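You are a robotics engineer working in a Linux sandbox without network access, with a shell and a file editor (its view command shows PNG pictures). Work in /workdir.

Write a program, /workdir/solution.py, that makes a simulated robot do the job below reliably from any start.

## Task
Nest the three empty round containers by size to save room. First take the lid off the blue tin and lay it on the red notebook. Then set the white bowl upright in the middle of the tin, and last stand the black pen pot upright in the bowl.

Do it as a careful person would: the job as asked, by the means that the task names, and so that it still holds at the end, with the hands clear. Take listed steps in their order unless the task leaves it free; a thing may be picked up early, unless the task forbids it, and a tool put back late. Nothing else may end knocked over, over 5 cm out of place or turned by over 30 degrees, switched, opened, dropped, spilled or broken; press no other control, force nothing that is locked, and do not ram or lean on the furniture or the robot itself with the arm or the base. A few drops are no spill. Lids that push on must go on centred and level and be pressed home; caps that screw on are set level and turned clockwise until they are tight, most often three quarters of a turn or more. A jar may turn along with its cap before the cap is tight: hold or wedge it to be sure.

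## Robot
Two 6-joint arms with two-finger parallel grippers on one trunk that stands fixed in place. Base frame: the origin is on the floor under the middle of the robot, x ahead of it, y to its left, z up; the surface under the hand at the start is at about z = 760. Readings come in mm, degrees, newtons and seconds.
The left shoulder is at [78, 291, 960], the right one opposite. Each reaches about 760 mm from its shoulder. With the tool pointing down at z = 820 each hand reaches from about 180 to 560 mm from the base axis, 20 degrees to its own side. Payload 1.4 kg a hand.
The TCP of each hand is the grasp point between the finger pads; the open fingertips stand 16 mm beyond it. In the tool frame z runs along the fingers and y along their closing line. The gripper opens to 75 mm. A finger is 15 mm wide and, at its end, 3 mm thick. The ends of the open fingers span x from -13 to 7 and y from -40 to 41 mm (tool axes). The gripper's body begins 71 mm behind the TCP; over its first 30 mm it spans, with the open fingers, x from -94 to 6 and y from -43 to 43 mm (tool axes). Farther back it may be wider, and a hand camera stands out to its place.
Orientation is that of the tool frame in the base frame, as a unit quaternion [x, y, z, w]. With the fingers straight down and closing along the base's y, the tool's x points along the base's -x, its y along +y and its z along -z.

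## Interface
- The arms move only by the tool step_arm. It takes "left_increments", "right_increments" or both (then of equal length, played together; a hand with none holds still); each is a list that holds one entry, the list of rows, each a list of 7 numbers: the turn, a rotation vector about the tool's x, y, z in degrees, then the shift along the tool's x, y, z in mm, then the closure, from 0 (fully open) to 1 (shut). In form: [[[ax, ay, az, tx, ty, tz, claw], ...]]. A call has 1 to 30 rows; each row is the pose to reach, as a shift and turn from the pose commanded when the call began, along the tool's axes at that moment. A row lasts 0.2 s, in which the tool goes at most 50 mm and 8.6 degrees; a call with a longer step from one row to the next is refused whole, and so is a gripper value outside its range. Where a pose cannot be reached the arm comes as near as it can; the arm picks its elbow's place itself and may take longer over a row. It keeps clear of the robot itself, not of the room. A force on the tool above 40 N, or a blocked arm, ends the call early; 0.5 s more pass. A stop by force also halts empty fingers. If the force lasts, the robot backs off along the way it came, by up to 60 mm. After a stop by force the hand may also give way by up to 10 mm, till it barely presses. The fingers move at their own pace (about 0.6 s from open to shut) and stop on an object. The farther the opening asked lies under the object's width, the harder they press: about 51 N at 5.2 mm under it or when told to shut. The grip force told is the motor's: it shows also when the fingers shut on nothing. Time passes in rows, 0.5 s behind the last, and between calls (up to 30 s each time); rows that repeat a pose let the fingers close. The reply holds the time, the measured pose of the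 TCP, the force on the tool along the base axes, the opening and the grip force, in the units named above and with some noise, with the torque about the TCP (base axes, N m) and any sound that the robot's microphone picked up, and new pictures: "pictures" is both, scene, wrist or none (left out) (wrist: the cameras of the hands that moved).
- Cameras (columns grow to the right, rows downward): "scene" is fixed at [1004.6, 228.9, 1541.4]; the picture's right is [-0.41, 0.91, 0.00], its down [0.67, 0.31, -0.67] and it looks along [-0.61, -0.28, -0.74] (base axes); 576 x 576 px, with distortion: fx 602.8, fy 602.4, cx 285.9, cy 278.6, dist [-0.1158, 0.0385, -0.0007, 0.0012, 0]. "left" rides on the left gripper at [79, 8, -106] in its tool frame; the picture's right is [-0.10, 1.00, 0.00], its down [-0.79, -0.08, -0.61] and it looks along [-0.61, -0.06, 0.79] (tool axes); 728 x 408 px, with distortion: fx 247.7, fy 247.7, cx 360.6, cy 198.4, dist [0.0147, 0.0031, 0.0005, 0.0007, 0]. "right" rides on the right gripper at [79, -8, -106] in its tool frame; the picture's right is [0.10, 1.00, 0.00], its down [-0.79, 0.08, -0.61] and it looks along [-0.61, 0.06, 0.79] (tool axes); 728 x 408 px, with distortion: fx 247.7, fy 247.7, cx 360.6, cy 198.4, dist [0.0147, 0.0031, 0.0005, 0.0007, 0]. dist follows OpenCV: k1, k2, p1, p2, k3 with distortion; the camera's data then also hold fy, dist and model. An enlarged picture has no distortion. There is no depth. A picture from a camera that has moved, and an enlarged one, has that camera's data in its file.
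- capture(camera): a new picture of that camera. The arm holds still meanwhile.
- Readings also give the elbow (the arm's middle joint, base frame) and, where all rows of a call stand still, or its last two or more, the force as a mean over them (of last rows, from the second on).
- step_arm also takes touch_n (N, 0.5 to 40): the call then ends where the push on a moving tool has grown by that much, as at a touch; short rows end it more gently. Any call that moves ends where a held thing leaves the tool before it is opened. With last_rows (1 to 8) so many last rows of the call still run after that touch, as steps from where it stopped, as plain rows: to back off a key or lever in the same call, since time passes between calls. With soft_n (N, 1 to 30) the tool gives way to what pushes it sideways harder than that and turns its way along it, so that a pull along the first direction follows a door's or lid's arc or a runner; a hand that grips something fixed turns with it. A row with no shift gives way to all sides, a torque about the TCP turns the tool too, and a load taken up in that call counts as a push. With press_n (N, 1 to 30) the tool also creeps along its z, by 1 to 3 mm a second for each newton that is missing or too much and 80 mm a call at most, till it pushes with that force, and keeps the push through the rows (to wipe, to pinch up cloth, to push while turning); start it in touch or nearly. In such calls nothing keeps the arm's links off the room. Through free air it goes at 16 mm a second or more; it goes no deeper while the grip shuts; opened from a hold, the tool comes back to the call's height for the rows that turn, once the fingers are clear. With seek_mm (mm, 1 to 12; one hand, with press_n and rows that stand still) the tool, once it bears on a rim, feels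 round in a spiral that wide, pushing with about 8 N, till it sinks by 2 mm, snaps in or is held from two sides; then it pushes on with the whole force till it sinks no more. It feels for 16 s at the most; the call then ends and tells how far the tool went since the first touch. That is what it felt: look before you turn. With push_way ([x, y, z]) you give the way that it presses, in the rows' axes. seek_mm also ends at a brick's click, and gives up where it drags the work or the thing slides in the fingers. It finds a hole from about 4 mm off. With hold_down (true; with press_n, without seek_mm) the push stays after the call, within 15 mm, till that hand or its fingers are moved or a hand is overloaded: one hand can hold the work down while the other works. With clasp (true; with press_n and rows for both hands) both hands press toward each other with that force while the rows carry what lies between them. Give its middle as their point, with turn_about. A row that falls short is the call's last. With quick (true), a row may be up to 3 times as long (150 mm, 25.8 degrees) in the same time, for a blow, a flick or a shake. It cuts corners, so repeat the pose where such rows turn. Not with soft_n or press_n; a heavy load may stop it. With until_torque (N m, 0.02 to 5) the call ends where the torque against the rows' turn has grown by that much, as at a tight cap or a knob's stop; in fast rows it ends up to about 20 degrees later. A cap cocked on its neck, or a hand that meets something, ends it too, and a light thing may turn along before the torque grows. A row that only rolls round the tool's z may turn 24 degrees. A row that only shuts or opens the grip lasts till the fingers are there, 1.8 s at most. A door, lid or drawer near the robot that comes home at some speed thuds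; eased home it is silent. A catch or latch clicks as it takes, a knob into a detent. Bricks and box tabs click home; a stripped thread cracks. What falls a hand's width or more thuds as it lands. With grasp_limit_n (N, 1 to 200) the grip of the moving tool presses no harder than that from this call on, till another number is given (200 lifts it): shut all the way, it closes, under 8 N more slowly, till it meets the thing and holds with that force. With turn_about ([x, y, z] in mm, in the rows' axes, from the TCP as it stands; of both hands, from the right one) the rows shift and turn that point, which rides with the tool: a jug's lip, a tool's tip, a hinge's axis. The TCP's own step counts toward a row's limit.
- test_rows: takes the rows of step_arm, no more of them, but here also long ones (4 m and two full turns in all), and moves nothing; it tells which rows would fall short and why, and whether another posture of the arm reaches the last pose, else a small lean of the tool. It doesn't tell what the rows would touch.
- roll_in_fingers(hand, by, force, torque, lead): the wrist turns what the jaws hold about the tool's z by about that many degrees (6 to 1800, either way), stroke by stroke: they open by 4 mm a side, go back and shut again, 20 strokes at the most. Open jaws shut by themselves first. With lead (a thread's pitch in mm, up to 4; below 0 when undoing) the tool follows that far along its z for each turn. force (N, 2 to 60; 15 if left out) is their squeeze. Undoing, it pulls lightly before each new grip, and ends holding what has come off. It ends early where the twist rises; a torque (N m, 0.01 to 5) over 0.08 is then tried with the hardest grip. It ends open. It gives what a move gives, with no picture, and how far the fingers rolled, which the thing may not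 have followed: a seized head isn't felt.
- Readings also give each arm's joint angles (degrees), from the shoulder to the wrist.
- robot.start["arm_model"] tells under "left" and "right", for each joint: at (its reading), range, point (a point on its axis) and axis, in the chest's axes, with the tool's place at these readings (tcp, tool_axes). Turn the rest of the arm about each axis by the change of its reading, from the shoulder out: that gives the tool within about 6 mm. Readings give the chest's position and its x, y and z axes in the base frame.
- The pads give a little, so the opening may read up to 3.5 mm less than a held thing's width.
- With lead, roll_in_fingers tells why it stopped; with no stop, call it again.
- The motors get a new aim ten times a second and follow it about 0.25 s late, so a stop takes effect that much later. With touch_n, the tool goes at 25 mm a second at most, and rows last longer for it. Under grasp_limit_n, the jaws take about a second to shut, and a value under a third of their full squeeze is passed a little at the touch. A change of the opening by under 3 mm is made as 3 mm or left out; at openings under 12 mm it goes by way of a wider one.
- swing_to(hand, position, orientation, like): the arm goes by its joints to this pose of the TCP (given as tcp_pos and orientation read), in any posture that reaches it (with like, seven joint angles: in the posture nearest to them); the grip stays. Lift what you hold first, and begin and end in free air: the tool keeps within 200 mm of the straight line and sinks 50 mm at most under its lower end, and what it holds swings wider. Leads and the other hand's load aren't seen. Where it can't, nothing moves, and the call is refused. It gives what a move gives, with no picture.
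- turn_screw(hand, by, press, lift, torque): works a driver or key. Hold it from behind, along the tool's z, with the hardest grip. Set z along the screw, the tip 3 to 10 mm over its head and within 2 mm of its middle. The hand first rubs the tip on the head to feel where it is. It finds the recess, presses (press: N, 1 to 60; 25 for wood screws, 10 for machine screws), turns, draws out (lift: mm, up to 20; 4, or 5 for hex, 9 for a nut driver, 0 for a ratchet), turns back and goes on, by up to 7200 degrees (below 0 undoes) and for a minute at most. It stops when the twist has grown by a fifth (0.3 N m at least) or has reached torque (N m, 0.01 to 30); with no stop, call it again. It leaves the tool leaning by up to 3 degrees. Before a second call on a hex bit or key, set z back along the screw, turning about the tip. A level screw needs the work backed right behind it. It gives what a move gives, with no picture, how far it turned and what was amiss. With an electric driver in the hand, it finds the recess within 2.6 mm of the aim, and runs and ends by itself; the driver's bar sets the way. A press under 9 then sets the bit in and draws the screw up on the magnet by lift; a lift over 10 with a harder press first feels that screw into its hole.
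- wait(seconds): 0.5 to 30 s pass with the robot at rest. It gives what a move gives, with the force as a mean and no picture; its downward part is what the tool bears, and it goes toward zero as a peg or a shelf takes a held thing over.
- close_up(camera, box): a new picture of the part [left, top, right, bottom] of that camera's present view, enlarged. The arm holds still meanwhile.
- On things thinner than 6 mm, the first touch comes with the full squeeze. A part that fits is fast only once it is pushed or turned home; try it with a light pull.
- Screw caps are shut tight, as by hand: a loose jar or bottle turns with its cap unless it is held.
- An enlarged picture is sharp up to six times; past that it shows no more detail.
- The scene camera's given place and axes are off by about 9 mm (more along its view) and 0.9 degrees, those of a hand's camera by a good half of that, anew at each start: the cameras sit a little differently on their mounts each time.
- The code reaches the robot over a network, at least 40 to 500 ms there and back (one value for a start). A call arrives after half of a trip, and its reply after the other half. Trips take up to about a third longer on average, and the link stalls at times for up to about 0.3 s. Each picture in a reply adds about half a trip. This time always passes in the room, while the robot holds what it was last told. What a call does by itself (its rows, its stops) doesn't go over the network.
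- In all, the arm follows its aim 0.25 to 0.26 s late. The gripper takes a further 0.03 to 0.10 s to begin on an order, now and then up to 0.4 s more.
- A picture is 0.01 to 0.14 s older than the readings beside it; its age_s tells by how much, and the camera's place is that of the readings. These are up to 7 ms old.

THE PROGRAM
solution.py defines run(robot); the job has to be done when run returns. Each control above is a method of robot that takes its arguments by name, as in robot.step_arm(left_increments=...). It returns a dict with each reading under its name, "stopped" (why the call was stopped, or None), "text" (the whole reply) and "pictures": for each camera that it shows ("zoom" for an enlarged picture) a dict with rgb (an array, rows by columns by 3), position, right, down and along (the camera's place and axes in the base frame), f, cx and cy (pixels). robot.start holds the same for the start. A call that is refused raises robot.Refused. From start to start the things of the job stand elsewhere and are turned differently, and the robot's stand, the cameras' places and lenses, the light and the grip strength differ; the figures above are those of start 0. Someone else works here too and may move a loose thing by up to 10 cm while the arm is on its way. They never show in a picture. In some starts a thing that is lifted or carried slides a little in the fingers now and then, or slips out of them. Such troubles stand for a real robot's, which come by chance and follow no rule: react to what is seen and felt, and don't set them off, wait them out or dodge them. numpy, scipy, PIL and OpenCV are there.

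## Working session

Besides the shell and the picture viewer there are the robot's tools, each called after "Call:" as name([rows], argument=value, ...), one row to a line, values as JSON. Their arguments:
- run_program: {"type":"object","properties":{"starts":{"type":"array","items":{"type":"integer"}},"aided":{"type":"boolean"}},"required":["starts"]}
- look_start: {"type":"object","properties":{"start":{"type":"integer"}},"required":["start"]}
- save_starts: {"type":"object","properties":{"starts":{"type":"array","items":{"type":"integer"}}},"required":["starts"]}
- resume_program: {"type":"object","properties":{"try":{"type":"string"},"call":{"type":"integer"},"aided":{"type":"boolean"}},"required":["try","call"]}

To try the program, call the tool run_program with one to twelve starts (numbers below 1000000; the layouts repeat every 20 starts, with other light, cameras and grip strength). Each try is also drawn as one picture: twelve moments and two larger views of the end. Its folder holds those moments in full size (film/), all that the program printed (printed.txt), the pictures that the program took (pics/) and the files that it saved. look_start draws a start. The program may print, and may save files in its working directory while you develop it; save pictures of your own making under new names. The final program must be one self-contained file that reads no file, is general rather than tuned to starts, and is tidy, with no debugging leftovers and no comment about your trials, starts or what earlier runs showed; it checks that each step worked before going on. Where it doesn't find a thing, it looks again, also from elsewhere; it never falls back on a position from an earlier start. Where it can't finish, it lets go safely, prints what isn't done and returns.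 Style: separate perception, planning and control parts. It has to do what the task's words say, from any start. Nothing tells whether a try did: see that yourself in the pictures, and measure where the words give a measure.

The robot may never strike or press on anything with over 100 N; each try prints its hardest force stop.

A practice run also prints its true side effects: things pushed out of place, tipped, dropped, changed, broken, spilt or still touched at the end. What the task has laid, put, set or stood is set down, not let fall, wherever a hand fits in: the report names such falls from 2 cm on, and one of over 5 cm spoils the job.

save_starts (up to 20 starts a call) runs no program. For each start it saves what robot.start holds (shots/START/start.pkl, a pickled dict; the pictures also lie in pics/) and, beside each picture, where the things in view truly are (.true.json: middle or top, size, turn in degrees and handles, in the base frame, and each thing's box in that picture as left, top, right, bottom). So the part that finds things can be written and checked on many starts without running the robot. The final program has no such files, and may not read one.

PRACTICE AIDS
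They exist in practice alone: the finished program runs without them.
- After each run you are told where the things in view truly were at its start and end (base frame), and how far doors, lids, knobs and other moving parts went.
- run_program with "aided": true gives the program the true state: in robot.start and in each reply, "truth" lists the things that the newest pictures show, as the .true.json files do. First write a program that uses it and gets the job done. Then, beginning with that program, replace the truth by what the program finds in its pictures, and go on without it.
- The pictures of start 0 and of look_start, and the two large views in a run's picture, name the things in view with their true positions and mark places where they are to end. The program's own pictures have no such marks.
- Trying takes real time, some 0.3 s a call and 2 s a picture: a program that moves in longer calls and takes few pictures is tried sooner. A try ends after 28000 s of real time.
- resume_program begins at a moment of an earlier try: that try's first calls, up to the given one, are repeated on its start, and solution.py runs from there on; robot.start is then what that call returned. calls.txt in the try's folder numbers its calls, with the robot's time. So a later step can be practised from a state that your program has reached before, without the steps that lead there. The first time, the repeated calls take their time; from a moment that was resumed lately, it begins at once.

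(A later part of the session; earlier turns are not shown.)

```bash
cd /workdir; cat src/b_z_eyes.py; cat dev/flags.py; cat dev/sum.py
```

```text
class Eyes:
    """Takes the pictures and keeps track of where the things are."""

    STANDING, LOOSE, UNSURE = (8.0, 3.0, 1.0), (9.0, 9.0, 4.0), (14.0, 14.0, 3.5)
    PALM = np.array([(x, y, z) for x in (7.0, -94.0) for y in (-50.0, 50.0) for z in (-65.0, -100.0)])

    def __init__(self, robot, arms):
        self.robot, self.arms = robot, arms
        self.poses, self.missing, self.failures, self.mounts = {}, [], [], {}
        self.correction, self.levelled = np.eye(4), False
        for arm in arms.values():
            self._calibrate(arm, robot.start["pictures"][arm.hand])

    def _calibrate(self, arm, picture):
        """Learn from the fingertips how the hand's camera sits on its mount."""
        sighting = fit_fingers(View(picture), arm.reading, arm.width)
        if sighting.support > 0.8:
            self.mounts[arm.hand] = inverse(arm.reading) @ sighting.pose

    def wrist(self, arm):
        picture = self.robot.capture(camera=arm.hand)["pictures"][arm.hand]
        if arm.hand not in self.mounts and arm.width > 35.0:
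            self._calibrate(arm, picture)
        view = View(picture, arm.pose @ inverse(arm.reading @ self.mounts.get(arm.hand, np.eye(4))))
        for part in (*both_fingers(np.vstack([FINGER_EDGE, FINGER_BASE]), arm.width), self.PALM):
            view.hide_hull(transform(arm.pose, part), 7)
        view.things = self.poses
        return view

    def _scene_camera(self):
        return View(self.robot.start["pictures"]["scene"], self.correction)

    def scene(self, around=None, border=30.0):
        """The scene camera's view, enlarged around the points if there are any."""
        if around is None:
            picture = self.robot.capture(camera="scene")["pictures"]["scene"]
        else:
            box = self._scene_camera().box(around, border)
            picture = self.robot.close_up(camera="scene", box=box)["pictures"]["zoom"]
        view = View(picture, self.correction)
        for arm in self.arms.values():
            view.hide_balls(*arm_balls(arm.kinematics, arm.pose))
        view.things = self.poses
        return view

    def looks(self, thing):
        """The shape to look for: while the lid is on the tin, the two show one outline."""
        seated = LID not in self.poses or length(place(self.poses[LID]) - place(self.poses[TIN]) - LID_SEAT * Z) < 5.0
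        return SEATED_LID if seated and thing in (LID, TIN) else thing

    def _known(self, shape):
        return self.poses.get(LID if shape is SEATED_LID else shape)

    def _note(self, shape, pose):
        """Keep the pose at which the shape was found, if it was."""
        if pose is None:
            return
        if shape is SEATED_LID:
            self.poses[TIN] = pose @ pose_of(-LID_SEAT * Z)
        self.poses[LID if shape is SEATED_LID else shape] = pose
        self.missing = [other for other in self.missing if other is not shape]

    def _level(self, shapes):
        """Correct the scene camera's pose by the things that it shows standing on the table."""
        standing = {shape: self._known(shape) for shape in shapes if lean(self._known(shape)) < 5.0}
        self.correction, self.levelled = levelling(self._scene_camera(), standing), True
        for shape in shapes:
            sighting = Sighting(self.correction @ self._known(shape))
            self._note(shape, stood_on(standing_height(shape), self._scene_camera(), shape, sighting, 1.0).pose)

    def _see(self, shape, guess, spread, view=None, leeway=1.0):
        """The shape near the guess, in the view or else in an enlarged one of the scene."""
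        view = view or self.scene(shape.surface(guess))
        sighting = locate(view, shape, guess, spread)
        if not (sighting and lean(sighting.pose) <= shape.most_lean + 12.0
                and (sighting.is_beyond_doubt or has_its_colour(view, shape, sighting.pose))):
            return Sighting(guess)
        if not self.levelled:
            return sighting
        if not is_over_its_seat(shape, sighting.pose, self.poses):
            return stood_on(standing_height(shape), view, shape, sighting, leeway)
        floor = place(self.poses[SEATS[shape]])[2] + SEAT_HEIGHTS[shape]
        return stood_on(floor, view, shape, sighting, max(leeway, 2.0) if lean(sighting.pose) < 4.0 else leeway)

    def _leaning(self, shape, view=None):
        """The likeliest poses of the shape if it leans on something near where it was last."""
        middle = place(self.poses[shape]) * (1.0, 1.0, 0.0)
        view = view or self.scene(np.array([middle + (TABLE_Z + 45.0) * Z]), 190.0)
        attitudes = [moved(pose, 15.0 * Z) for pose in postures(shape, np.arange(0.0, shape.most_lean + 1.0, 15.0))]
        sightings = [fit(view, shape, guess, guess, (20.0, 20.0, 10.0), 20.0)
                     for guess in search_table(view, shape, attitudes, middle, (60.0, 60.0, 0.0), 20)]
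        sightings = [sighting for sighting in sightings if lean(sighting.pose) < shape.most_lean + 12.0]
        return [sighting.pose for sighting in sorted(sightings, key=lambda sighting: sighting.merit)[-3:]]

    def _found(self):
        return {thing: pose for thing, pose in self.poses.items() if self.looks(thing) not in self.missing}

    def _likeliest(self, shape, sightings):
        """The best sighting's pose, if there is a sound one; where a hand failed to take the shape counts less."""
        def credit(sighting):
            return sighting.merit[1] * 0.6 ** sum(are_alike(sighting.pose, pose, 20.0, 15.0) for pose in self.failures)

        sound = [one for one in sightings if one and not (one.stands and cuts_through(shape, one.pose, self._found()))]
        return max(sound, key=credit).pose if sound else None

    def whereabouts(self, shape):
        """Where to look for the shape: first where it was, then all along the table."""
        last = [] if self._known(shape) is None else [place(self._known(shape))]
        return last + [TABLE_MIDDLE + aside * Y for aside in (0.0, -330.0, 330.0)]

    def confirm(self, shape, spread=LOOSE, view=None):
        """Whether the scene camera shows the shape standing where it was."""
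        if shape is NOTEBOOK or self._known(shape) is None:
            return False
        sighting = self._see(shape, self._known(shape), spread, view)
        if sighting.stands:
            self._note(shape, sighting.pose)
        return sighting.stands

    def search(self, shape, view):
        """Look for the shape all over the scene camera's view, and more closely at each guess."""
        if shape is NOTEBOOK:
            self._note(shape, locate_notebook(view, self.poses.get(NOTEBOOK)))
            return
        guesses = search_table(view, shape, postures(shape, [0.0]))
        if shape in self.poses and shape.most_lean == 90.0:
            guesses += search_table(view, shape, postures(shape, [90.0]), count=4)
        if shape in self.poses and shape.most_lean > 0.0:
            guesses += [self.poses[shape]] + self._leaning(shape)
        self._note(shape, self._likeliest(shape, [self._see(shape, guess, self.UNSURE) for guess in guesses]))

    def search_by_hand(self, shape, arm):
        """Look for the shape near a hand's camera, leaving out the look-alikes that are accounted for."""
        view = self.wrist(arm)
        if shape is NOTEBOOK:
            self.search(shape, view)
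            return
        for other, pose in self._found().items():
            if shape in LOOK_ALIKES and other in LOOK_ALIKES:
                view.hide_hull(other.surface(pose), 25)
        guesses = search_table(view, shape, postures(shape, [0.0]))
        if shape in self.poses and shape.most_lean > 0.0:
            guesses += self._leaning(shape, view)
        sightings = [self._see(shape, guess, self.UNSURE, view, 3.0)
                     for guess in guesses if length(place(guess) - view.origin) < 480.0]
        self._note(shape, self._likeliest(shape, [sighting for sighting in sightings if sighting.support > 0.72]))

    def survey(self, things):
        """Look for the things, first where they were; what the scene camera doesn't show counts as missing."""
        shapes = list(dict.fromkeys(self.looks(thing) for thing in things))
        self.missing = [shape for shape in shapes if not self.confirm(shape)]
        view = self.scene()
        for shape in self.missing:
            self.search(shape, view)
        if not self.levelled:
            self._level([shape for shape in shapes if shape not in (NOTEBOOK, *self.missing)])
            self.search(NOTEBOOK, self.scene())
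import sys,glob,re
import numpy as np
for f in sorted(glob.glob('/workdir/runs/%s*/trace.txt'%sys.argv[1])):
    out=[];stage=''
    for l in open(f):
        m=re.match(r'\[(\d+) (\d+)s\] +(.*)',l)
        if not m: continue
        n,t=m.group(1),m.group(3)
        if t.startswith(('pick_up','set_down','look_around','put_aside')): stage=t.strip()
        if t.startswith('survey') and not t.startswith('survey []'): out.append(f'{n}:missing {t[7:t.index("]")+1]}')
        if t.startswith('locate scene') and 'FAIL' in t and not stage.startswith('look'): out.append(f'{n}:sceneFAIL {t.split()[2]} '+re.search(r'seen \S+ sup \S+',t).group(0))
        if t.startswith(('locate left','locate right')) and 'FAIL' in t and stage.startswith('pick'): out.append(f'{n}:wristFAIL {t.split()[2]} '+re.search(r'seen \S+ sup \S+',t).group(0))
        if t.startswith('fingers') and float(t.split()[1])<0.8: out.append(f'{n}:fingers {t.split()[1]}')
        if t.startswith(('SOUND','REFUSED','REACH')): out.append(f'{n}:{t[:70]}')
        if t.startswith('PRINT Setback'): out.append(f'{n}:{t[15:45]}')
        if t.startswith('grasps') and t.count("('")<3: out.append(f'{n}:{t}')
    print(f.split('/')[-2],out)
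import pickle, json, numpy as np
from PIL import Image
for s in range(20):
    d=pickle.load(open(f'shots/{s}/start.pkl','rb'))
    t=json.load(open(f'shots/{s}/pics/000_scene.true.json'))['things']
    print('---',s,'L',d['left_tcp_pos'],'R',d['right_tcp_pos'],'chest',d['chest position'], d['chest axes'][0])
    c=d['pictures']['scene']
    print('   cam',c['position'],c['along'],c['f'],c['rgb'].shape, d['pictures']['left']['f'],d['pictures']['left']['rgb'].shape)
    for o in t:
        if 'centre' in o and 'size' in o: print('    ',o['name'],o['centre'],o['size'],o['yaw'],o['foot_top_z'],o.get('handles',''))
        elif 'top' in o: print('    top',o['name'],o['top'],o['size'])
        else: print('    ',o['name'],o.get('centre'))
ims=[Image.open(f'shots/{s}/pics/000_scene.png').convert('RGB') for s in range(20)]
for k in range(0,20,6):
    sub=ims[k:k+6]
    M=Image.new('RGB',(576*3,576*2))
    for i,im in enumerate(sub): M.paste(im,(576*(i%3),576*(i//3)))
    M.save(f'dev/m{k}.png')
```

Call:
run_program(starts=[160,161,162,163,164,165,166,167,168,169])

```text
start 160: the program ran to its end; ended at 276 s after 144 calls; force stops 0; side effects: none; picture: runs/031_start160/film.png
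truly, at the start (base frame, mm): notions tin middle [476.0, -37.0, 785.0], turned -135.0 degrees; notebook middle [269.0, -152.0, 766.0], turned 132.0 degrees; button bowl middle [635.0, 177.0, 794.0], turned 34.0 degrees; pen pot middle [745.0, -80.0, 809.0], turned -44.0 degrees; button bowl top [635.0, 177.0, 768.0], turned 34.0 degrees; lid middle [476.0, -37.0, 813.0], turned -135.0 degrees
truly, at the end (base frame, mm): notions tin middle [475.0, -37.0, 785.0], turned -135.0 degrees; notebook middle [269.0, -152.0, 766.0], turned 132.0 degrees; button bowl middle [474.0, -37.0, 801.0], turned 13.0 degrees; pen pot middle [474.0, -37.0, 830.0], turned -14.0 degrees; button bowl top [474.0, -37.0, 775.0], turned 13.0 degrees; clear ruler middle [321.0, -596.0, 762.0], turned 121.0 degrees; pattern paper middle [393.0, -646.0, 760.0], its own corners [[226.0, -368.0, 762.0], [199.0, -902.0, 761.0], [557.0, -923.0, 768.0], [582.0, -389.0, 764.0]], 100% lying open; lid middle [269.0, -149.0, 790.0], turned -165.0 degrees
Setback: the pen pot is not where it was.
Done: the lid lies on the notebook, the bowl stands in the tin and the pen pot in the bowl.

start 161: the program ran to its end; ended at 1253 s after 703 calls; force stops 0; side effects: none; picture: runs/031_start161/film.png
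truly, at the start (base frame, mm): notions tin middle [513.0, -90.0, 785.0], turned -90.0 degrees; notebook middle [364.0, -330.0, 766.0], turned -32.0 degrees; button bowl middle [423.0, 229.0, 794.0], turned 8.0 degrees; pen pot middle [700.0, 4.0, 809.0], turned -5.0 degrees; button bowl top [423.0, 229.0, 768.0], turned 8.0 degrees; lid middle [513.0, -90.0, 813.0], turned -90.0 degrees
truly, at the end (base frame, mm): notions tin middle [513.0, -90.0, 785.0], turned -90.0 degrees; notebook middle [364.0, -330.0, 766.0], turned -32.0 degrees; button bowl middle [423.0, 229.0, 794.0], turned 8.0 degrees; pen pot middle [700.0, 4.0, 809.0], turned -5.0 degrees; button bowl top [423.0, 229.0, 768.0], turned 8.0 degrees
Setback: the notebook is not where it was.
Setback: the notebook is not where it was.
Setback: the notebook is not where it was.
Setback: the notebook is not where it was.
Setback: the notebook is not where it was.
Setback: the notebook is not where it was.
Setback: the notebook is not where it was.
Setback: the notebook is not where it was.
Setback: the notebook is not where it was.
Setback: the notebook is not where it was.
Setback: the notebook is not where it was.
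Setback: the notebook is not where it was.
Setback: the notebook is not where it was.
Setback: the notebook is not where it was.
Setback: the notebook is not where it was.
Setback: the notebook is not where it was.
Setback: the notebook is not where it was.
Setback: the notebook is not where it was.
Setback: the notebook is not where it was.
Setback: the notebook is not where it was.
Not done: the lid is not in its place at the notebook.
Not done: the bowl is not in its place at the tin.
Not done: the pen pot is not in its place at the bowl.

start 162: the program ran to its end; ended at 246 s after 147 calls; force stops 0; side effects: none; picture: runs/031_start162/film.png
truly, at the start (base frame, mm): notions tin middle [511.0, -73.0, 785.0], turned -135.0 degrees; notebook middle [329.0, -288.0, 767.0], turned -165.0 degrees; button bowl middle [733.0, 98.0, 794.0], turned -100.0 degrees; pen pot middle [721.0, -136.0, 809.0], turned -144.0 degrees; button bowl top [733.0, 98.0, 768.0], turned -100.0 degrees; clear ruler middle [357.0, -632.0, 762.0], turned 122.0 degrees; pattern paper middle [429.0, -681.0, 760.0], its own corners [[261.0, -403.0, 761.0], [235.0, -938.0, 761.0], [593.0, -958.0, 768.0], [617.0, -424.0, 764.0]], 100% lying open; lid middle [511.0, -73.0, 813.0], turned -135.0 degrees
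truly, at the end (base frame, mm): notions tin middle [511.0, -73.0, 785.0], turned -135.0 degrees; notebook middle [329.0, -288.0, 766.0], turned -165.0 degrees; button bowl middle [510.0, -70.0, 801.0], turned -114.0 degrees; pen pot middle [510.0, -70.0, 830.0], turned -146.0 degrees; lid middle [330.0, -286.0, 790.0], turned -127.0 degrees; clear ruler middle [357.0, -632.0, 762.0], turned 122.0 degrees; pattern paper middle [429.0, -681.0, 760.0], its own corners [[261.0, -403.0, 761.0], [235.0, -938.0, 761.0], [593.0, -958.0, 768.0], [617.0, -424.0, 764.0]], 100% lying open
Setback: the bowl is not where it was.
Done: the lid lies on the notebook, the bowl stands in the tin and the pen pot in the bowl.

start 163: the program ran to its end; ended at 185 s after 116 calls; force stops 0; side effects: none; picture: runs/031_start163/film.png
truly, at the start (base frame, mm): notions tin middle [405.0, -108.0, 785.0], turned -135.0 degrees; notebook middle [287.0, -335.0, 767.0], turned 38.0 degrees; button bowl middle [588.0, 145.0, 794.0], turned -166.0 degrees; pen pot middle [669.0, -199.0, 809.0], turned 18.0 degrees; button bowl top [588.0, 145.0, 768.0], turned -166.0 degrees; lid middle [405.0, -108.0, 813.0], turned -135.0 degrees
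truly, at the end (base frame, mm): notions tin middle [405.0, -108.0, 785.0], turned -135.0 degrees; notebook middle [287.0, -335.0, 766.0], turned 38.0 degrees; button bowl middle [404.0, -107.0, 801.0], turned 175.0 degrees; pen pot middle [404.0, -107.0, 830.0], turned 31.0 degrees; button bowl top [404.0, -107.0, 775.0], turned 175.0 degrees; lid middle [290.0, -331.0, 790.0], turned 157.0 degrees; clear ruler middle [251.0, -667.0, 762.0], turned 121.0 degrees; pattern paper middle [323.0, -717.0, 760.0], its own corners [[155.0, -439.0, 762.0], [128.0, -973.0, 761.0], [487.0, -994.0, 768.0], [511.0, -460.0, 764.0]], 100% lying open
Done: the lid lies on the notebook, the bowl stands in the tin and the pen pot in the bowl.

start 164: the program ran to its end; ended at 334 s after 164 calls; force stops 0; side effects: none; picture: runs/031_start164/film.png
truly, at the start (base frame, mm): notions tin middle [476.0, -37.0, 785.0], turned -135.0 degrees; notebook middle [395.0, -277.0, 767.0], turned -15.0 degrees; button bowl middle [686.0, 182.0, 794.0], turned -158.0 degrees; pen pot middle [674.0, -183.0, 809.0], turned 138.0 degrees; button bowl top [686.0, 182.0, 768.0], turned -158.0 degrees; clear ruler middle [321.0, -596.0, 762.0], turned 121.0 degrees; lid middle [476.0, -37.0, 813.0], turned -135.0 degrees; pattern paper middle [393.0, -646.0, 760.0], its own corners [[226.0, -368.0, 762.0], [199.0, -902.0, 761.0], [557.0, -923.0, 768.0], [582.0, -389.0, 764.0]], 100% lying open
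truly, at the end (base frame, mm): notions tin middle [476.0, -37.0, 785.0], turned -135.0 degrees; notebook middle [395.0, -277.0, 766.0], turned -15.0 degrees; button bowl middle [478.0, -37.0, 801.0], turned -164.0 degrees; pen pot middle [478.0, -37.0, 830.0], turned 155.0 degrees; button bowl top [478.0, -37.0, 775.0], turned -164.0 degrees; clear ruler middle [321.0, -596.0, 762.0], turned 121.0 degrees; lid middle [400.0, -280.0, 790.0], turned -165.0 degrees; pattern paper middle [393.0, -646.0, 760.0], its own corners [[226.0, -368.0, 762.0], [199.0, -902.0, 761.0], [557.0, -923.0, 768.0], [582.0, -389.0, 764.0]], 100% lying open
Setback: the left arm stopped: stopped in row 19 (left hand): the held thing left the tool; the commanded pose is now the measured one.
Setback: the bowl is no longer in the hand.
Done: the lid lies on the notebook, the bowl stands in the tin and the pen pot in the bowl.

start 165: the program ran to its end; ended at 228 s after 123 calls; force stops 0; side effects: none; picture: runs/031_start165/film.png
truly, at the start (base frame, mm): notions tin middle [405.0, -108.0, 785.0], turned -135.0 degrees; notebook middle [289.0, -308.0, 766.0], turned -111.0 degrees; button bowl middle [542.0, 150.0, 794.0], turned -103.0 degrees; pen pot middle [640.0, -100.0, 809.0], turned 27.0 degrees; button bowl top [542.0, 150.0, 768.0], turned -103.0 degrees; lid middle [405.0, -108.0, 813.0], turned -135.0 degrees
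truly, at the end (base frame, mm): notions tin middle [405.0, -108.0, 785.0], turned -135.0 degrees; notebook middle [289.0, -308.0, 766.0], turned -111.0 degrees; button bowl middle [405.0, -107.0, 801.0], turned -130.0 degrees; pen pot middle [405.0, -107.0, 830.0], turned 37.0 degrees; button bowl top [405.0, -107.0, 775.0], turned -130.0 degrees; lid middle [291.0, -314.0, 790.0], turned 173.0 degrees; clear ruler middle [251.0, -667.0, 762.0], turned 121.0 degrees; pattern paper middle [323.0, -717.0, 760.0], its own corners [[155.0, -439.0, 762.0], [128.0, -973.0, 761.0], [487.0, -994.0, 768.0], [511.0, -460.0, 764.0]], 100% lying open
Done: the lid lies on the notebook, the bowl stands in the tin and the pen pot in the bowl.

start 166: the program ran to its end; ended at 226 s after 122 calls; force stops 0; side effects: none; picture: runs/031_start166/film.png
truly, at the start (base frame, mm): notions tin middle [476.0, -37.0, 785.0], turned -135.0 degrees; notebook middle [282.0, -337.0, 767.0], turned -122.0 degrees; button bowl middle [638.0, 214.0, 794.0], turned -135.0 degrees; pen pot middle [721.0, -109.0, 809.0], turned -29.0 degrees; button bowl top [638.0, 214.0, 768.0], turned -135.0 degrees; clear ruler middle [322.0, -596.0, 762.0], turned 121.0 degrees; pattern paper middle [393.0, -646.0, 760.0], its own corners [[226.0, -368.0, 760.0], [199.0, -902.0, 761.0], [557.0, -923.0, 768.0], [582.0, -389.0, 764.0]], 100% lying open; lid middle [476.0, -37.0, 813.0], turned -135.0 degrees
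truly, at the end (base frame, mm): notions tin middle [475.0, -37.0, 785.0], turned -135.0 degrees; notebook middle [282.0, -337.0, 766.0], turned -122.0 degrees; button bowl middle [475.0, -36.0, 801.0], turned -150.0 degrees; pen pot middle [475.0, -36.0, 830.0], turned 7.0 degrees; button bowl top [475.0, -36.0, 775.0], turned -150.0 degrees; lid middle [285.0, -337.0, 790.0], turned 142.0 degrees; clear ruler middle [322.0, -596.0, 762.0], turned 121.0 degrees; pattern paper middle [393.0, -646.0, 760.0], its own corners [[226.0, -368.0, 760.0], [199.0, -902.0, 761.0], [557.0, -923.0, 768.0], [582.0, -389.0, 764.0]], 100% lying open
Done: the lid lies on the notebook, the bowl stands in the tin and the pen pot in the bowl.

start 167: the program ran to its end; ended at 225 s after 125 calls; force stops 0; side effects: none; picture: runs/031_start167/film.png
truly, at the start (base frame, mm): notions tin middle [476.0, -108.0, 785.0], turned -135.0 degrees; notebook middle [318.0, -326.0, 767.0], turned -35.0 degrees; button bowl middle [687.0, -11.0, 794.0], turned 48.0 degrees; pen pot middle [718.0, -257.0, 809.0], turned -51.0 degrees; button bowl top [687.0, -11.0, 768.0], turned 48.0 degrees; lid middle [476.0, -108.0, 813.0], turned -135.0 degrees
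truly, at the end (base frame, mm): notions tin middle [475.0, -108.0, 785.0], turned -135.0 degrees; notebook middle [318.0, -326.0, 766.0], turned -35.0 degrees; button bowl middle [476.0, -109.0, 801.0], turned 46.0 degrees; pen pot middle [476.0, -109.0, 830.0], turned -30.0 degrees; lid middle [324.0, -324.0, 790.0], turned 173.0 degrees; clear ruler middle [322.0, -667.0, 762.0], turned 121.0 degrees; pattern paper middle [393.0, -717.0, 760.0], its own corners [[226.0, -439.0, 762.0], [199.0, -973.0, 761.0], [557.0, -994.0, 768.0], [582.0, -460.0, 764.0]], 100% lying open
Done: the lid lies on the notebook, the bowl stands in the tin and the pen pot in the bowl.

start 168: the program ran to its end; ended at 253 s after 121 calls; force stops 0; side effects: none; picture: runs/031_start168/film.png
truly, at the start (base frame, mm): notions tin middle [440.0, -73.0, 785.0], turned -135.0 degrees; notebook middle [283.0, -310.0, 767.0], turned -39.0 degrees; button bowl middle [618.0, 126.0, 794.0], turned -13.0 degrees; pen pot middle [606.0, -155.0, 809.0], turned -69.0 degrees; button bowl top [618.0, 126.0, 768.0], turned -13.0 degrees; lid middle [440.0, -73.0, 813.0], turned -135.0 degrees
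truly, at the end (base frame, mm): notions tin middle [440.0, -72.0, 785.0], turned -135.0 degrees; notebook middle [283.0, -310.0, 766.0], turned -39.0 degrees; button bowl middle [440.0, -73.0, 801.0], turned -41.0 degrees; pen pot middle [440.0, -73.0, 830.0], turned -40.0 degrees; button bowl top [440.0, -73.0, 775.0], turned -41.0 degrees; lid middle [287.0, -310.0, 790.0], turned 150.0 degrees; clear ruler middle [286.0, -632.0, 762.0], turned 121.0 degrees; pattern paper middle [358.0, -681.0, 760.0], its own corners [[191.0, -404.0, 762.0], [164.0, -938.0, 761.0], [522.0, -958.0, 768.0], [546.0, -424.0, 764.0]], 100% lying open
Done: the lid lies on the notebook, the bowl stands in the tin and the pen pot in the bowl.

start 169: the program ran to its end; ended at 183 s after 119 calls; force stops 0; side effects: none; picture: runs/031_start169/film.png
truly, at the start (base frame, mm): notions tin middle [513.0, -190.0, 785.0], turned -90.0 degrees; notebook middle [552.0, -488.0, 766.0], turned -52.0 degrees; button bowl middle [435.0, 63.0, 794.0], turned 22.0 degrees; pen pot middle [667.0, 64.0, 809.0], turned -106.0 degrees; button bowl top [435.0, 63.0, 768.0], turned 22.0 degrees; lid middle [513.0, -190.0, 813.0], turned -90.0 degrees
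truly, at the end (base frame, mm): notions tin middle [513.0, -190.0, 785.0], turned -90.0 degrees; notebook middle [552.0, -488.0, 766.0], turned -52.0 degrees; button bowl middle [512.0, -193.0, 801.0], turned -15.0 degrees; pen pot middle [512.0, -193.0, 830.0], turned -135.0 degrees; button bowl top [512.0, -193.0, 775.0], turned -15.0 degrees; lid middle [549.0, -496.0, 790.0], turned -127.0 degrees
Done: the lid lies on the notebook, the bowl stands in the tin and the pen pot in the bowl.
```

View /workdir/runs/031_start161/film.png

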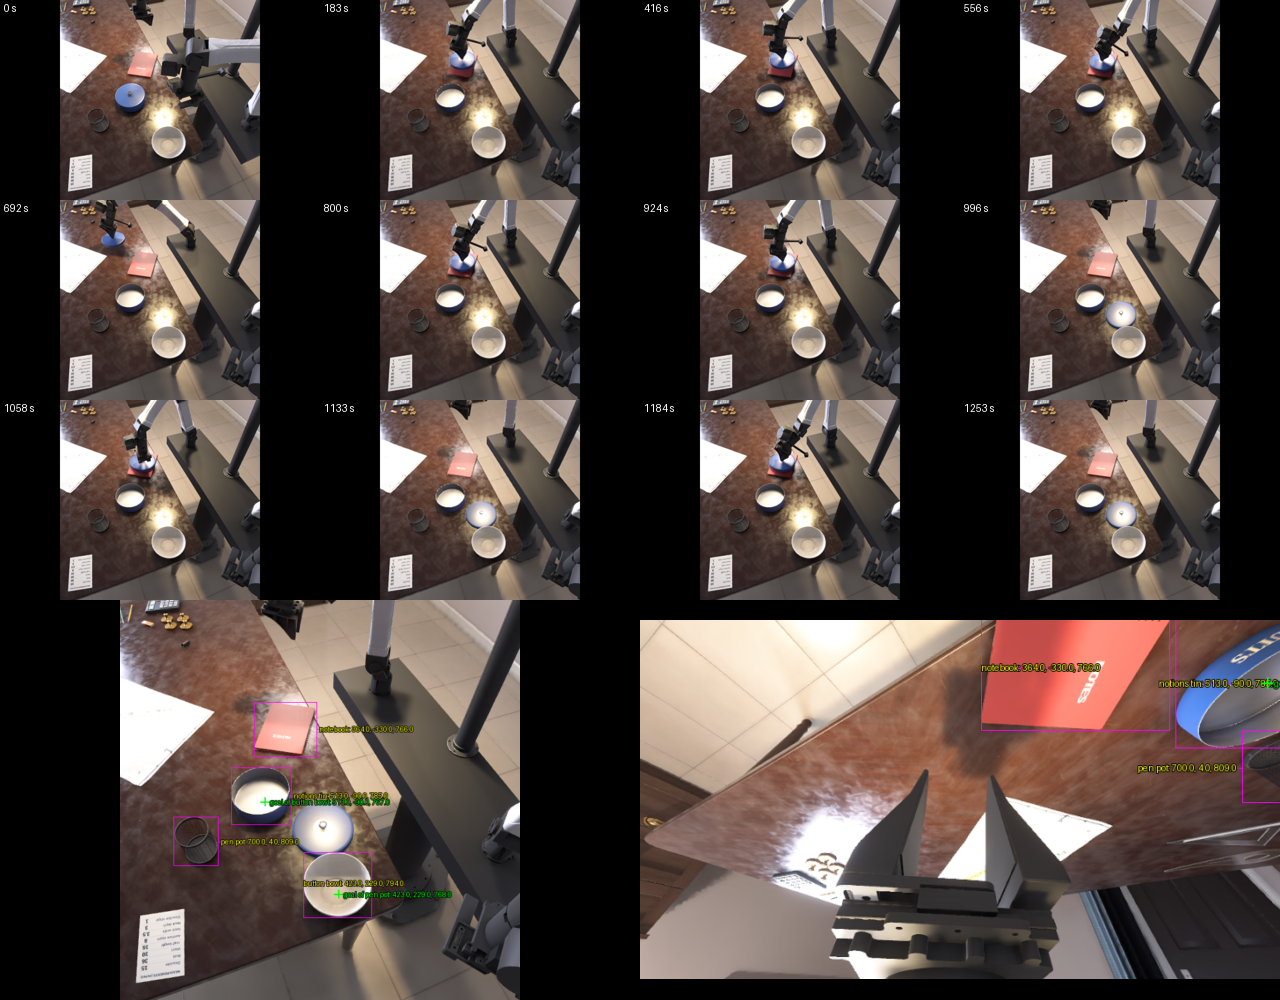

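```bash
cd /workdir; md5sum solution.py; ls runs/031_start161; ls runs/031_start161/pics | head -60; sed -n 1,70p runs/031_start161/calls.txt | cut -c1-170
```

```text
2dd6f678fba0527edae5dad3ec0ece96  solution.py
calls.txt
film
film.png
pics
printed.txt
solution.py
000_left.json
000_left.png
000_right.json
000_right.png
000_scene.json
000_scene.png
003_scene.json
003_scene.png
004_zoom.json
004_zoom.png
005_zoom.json
005_zoom.png
006_zoom.json
006_zoom.png
007_zoom.json
007_zoom.png
008_zoom.json
008_zoom.png
009_zoom.json
009_zoom.png
010_zoom.json
010_zoom.png
012_zoom.json
012_zoom.png
013_scene.json
013_scene.png
016_right.json
016_right.png
018_right.json
018_right.png
021_right.json
021_right.png
024_right.json
024_right.png
025_zoom.json
025_zoom.png
031_right.json
031_right.png
032_zoom.json
032_zoom.png
033_scene.json
033_scene.png
039_right.json
039_right.png
040_zoom.json
040_zoom.png
041_scene.json
041_scene.png
043_right.json
043_right.png
044_zoom.json
044_zoom.png
045_scene.json
045_scene.png
046_right.json
046_right.png
047_zoom.json
047_zoom.png
048_zoom.json
048_zoom.png
1 5.5 s step_arm
2 5.7 s capture
3 6.5 s close_up
4 7.0 s close_up
5 8.0 s close_up
6 8.6 s close_up
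7 9.1 s close_up
8 10.4 s close_up
9 11.2 s close_up
10 11.9 s close_up
11 13.1 s capture
12 18.6 s step_arm
13 18.9 s capture
14 22.3 s step_arm
15 22.5 s capture
16 25.5 s step_arm
17 25.7 s capture
18 27.8 s step_arm
19 30.1 s step_arm
20 30.3 s capture
21 30.8 s close_up
22 36.7 s step_arm
23 42.4 s step_arm
24 42.6 s capture
25 43.1 s close_up
26 43.7 s capture
27 45.7 s step_arm
28 47.4 s step_arm
29 50.8 s step_arm
30 54.1 s step_arm
31 54.3 s capture
32 54.8 s close_up
33 55.3 s capture
34 57.5 s step_arm
35 57.8 s capture
36 58.3 s close_up
37 58.8 s capture
38 59.3 s capture
39 59.8 s close_up
40 60.3 s close_up
41 60.9 s close_up
42 61.5 s close_up
43 62.3 s capture
44 68.1 s step_arm
45 73.7 s step_arm
46 73.9 s capture
47 74.4 s close_up
48 75.0 s capture
49 75.5 s capture
50 76.0 s close_up
51 76.5 s close_up
52 77.2 s close_up
53 77.7 s close_up
54 78.5 s capture
55 83.8 s step_arm
56 88.8 s step_arm
57 93.7 s step_arm
58 98.6 s step_arm
59 98.9 s capture
60 99.4 s close_up
61 103.6 s step_arm
62 107.0 s step_arm
63 107.2 s capture
64 107.7 s close_up
65 109.8 s step_arm
66 110.0 s capture
67 110.4 s close_up
68 113.0 s step_arm
69 113.3 s capture
70 113.8 s close_up
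```

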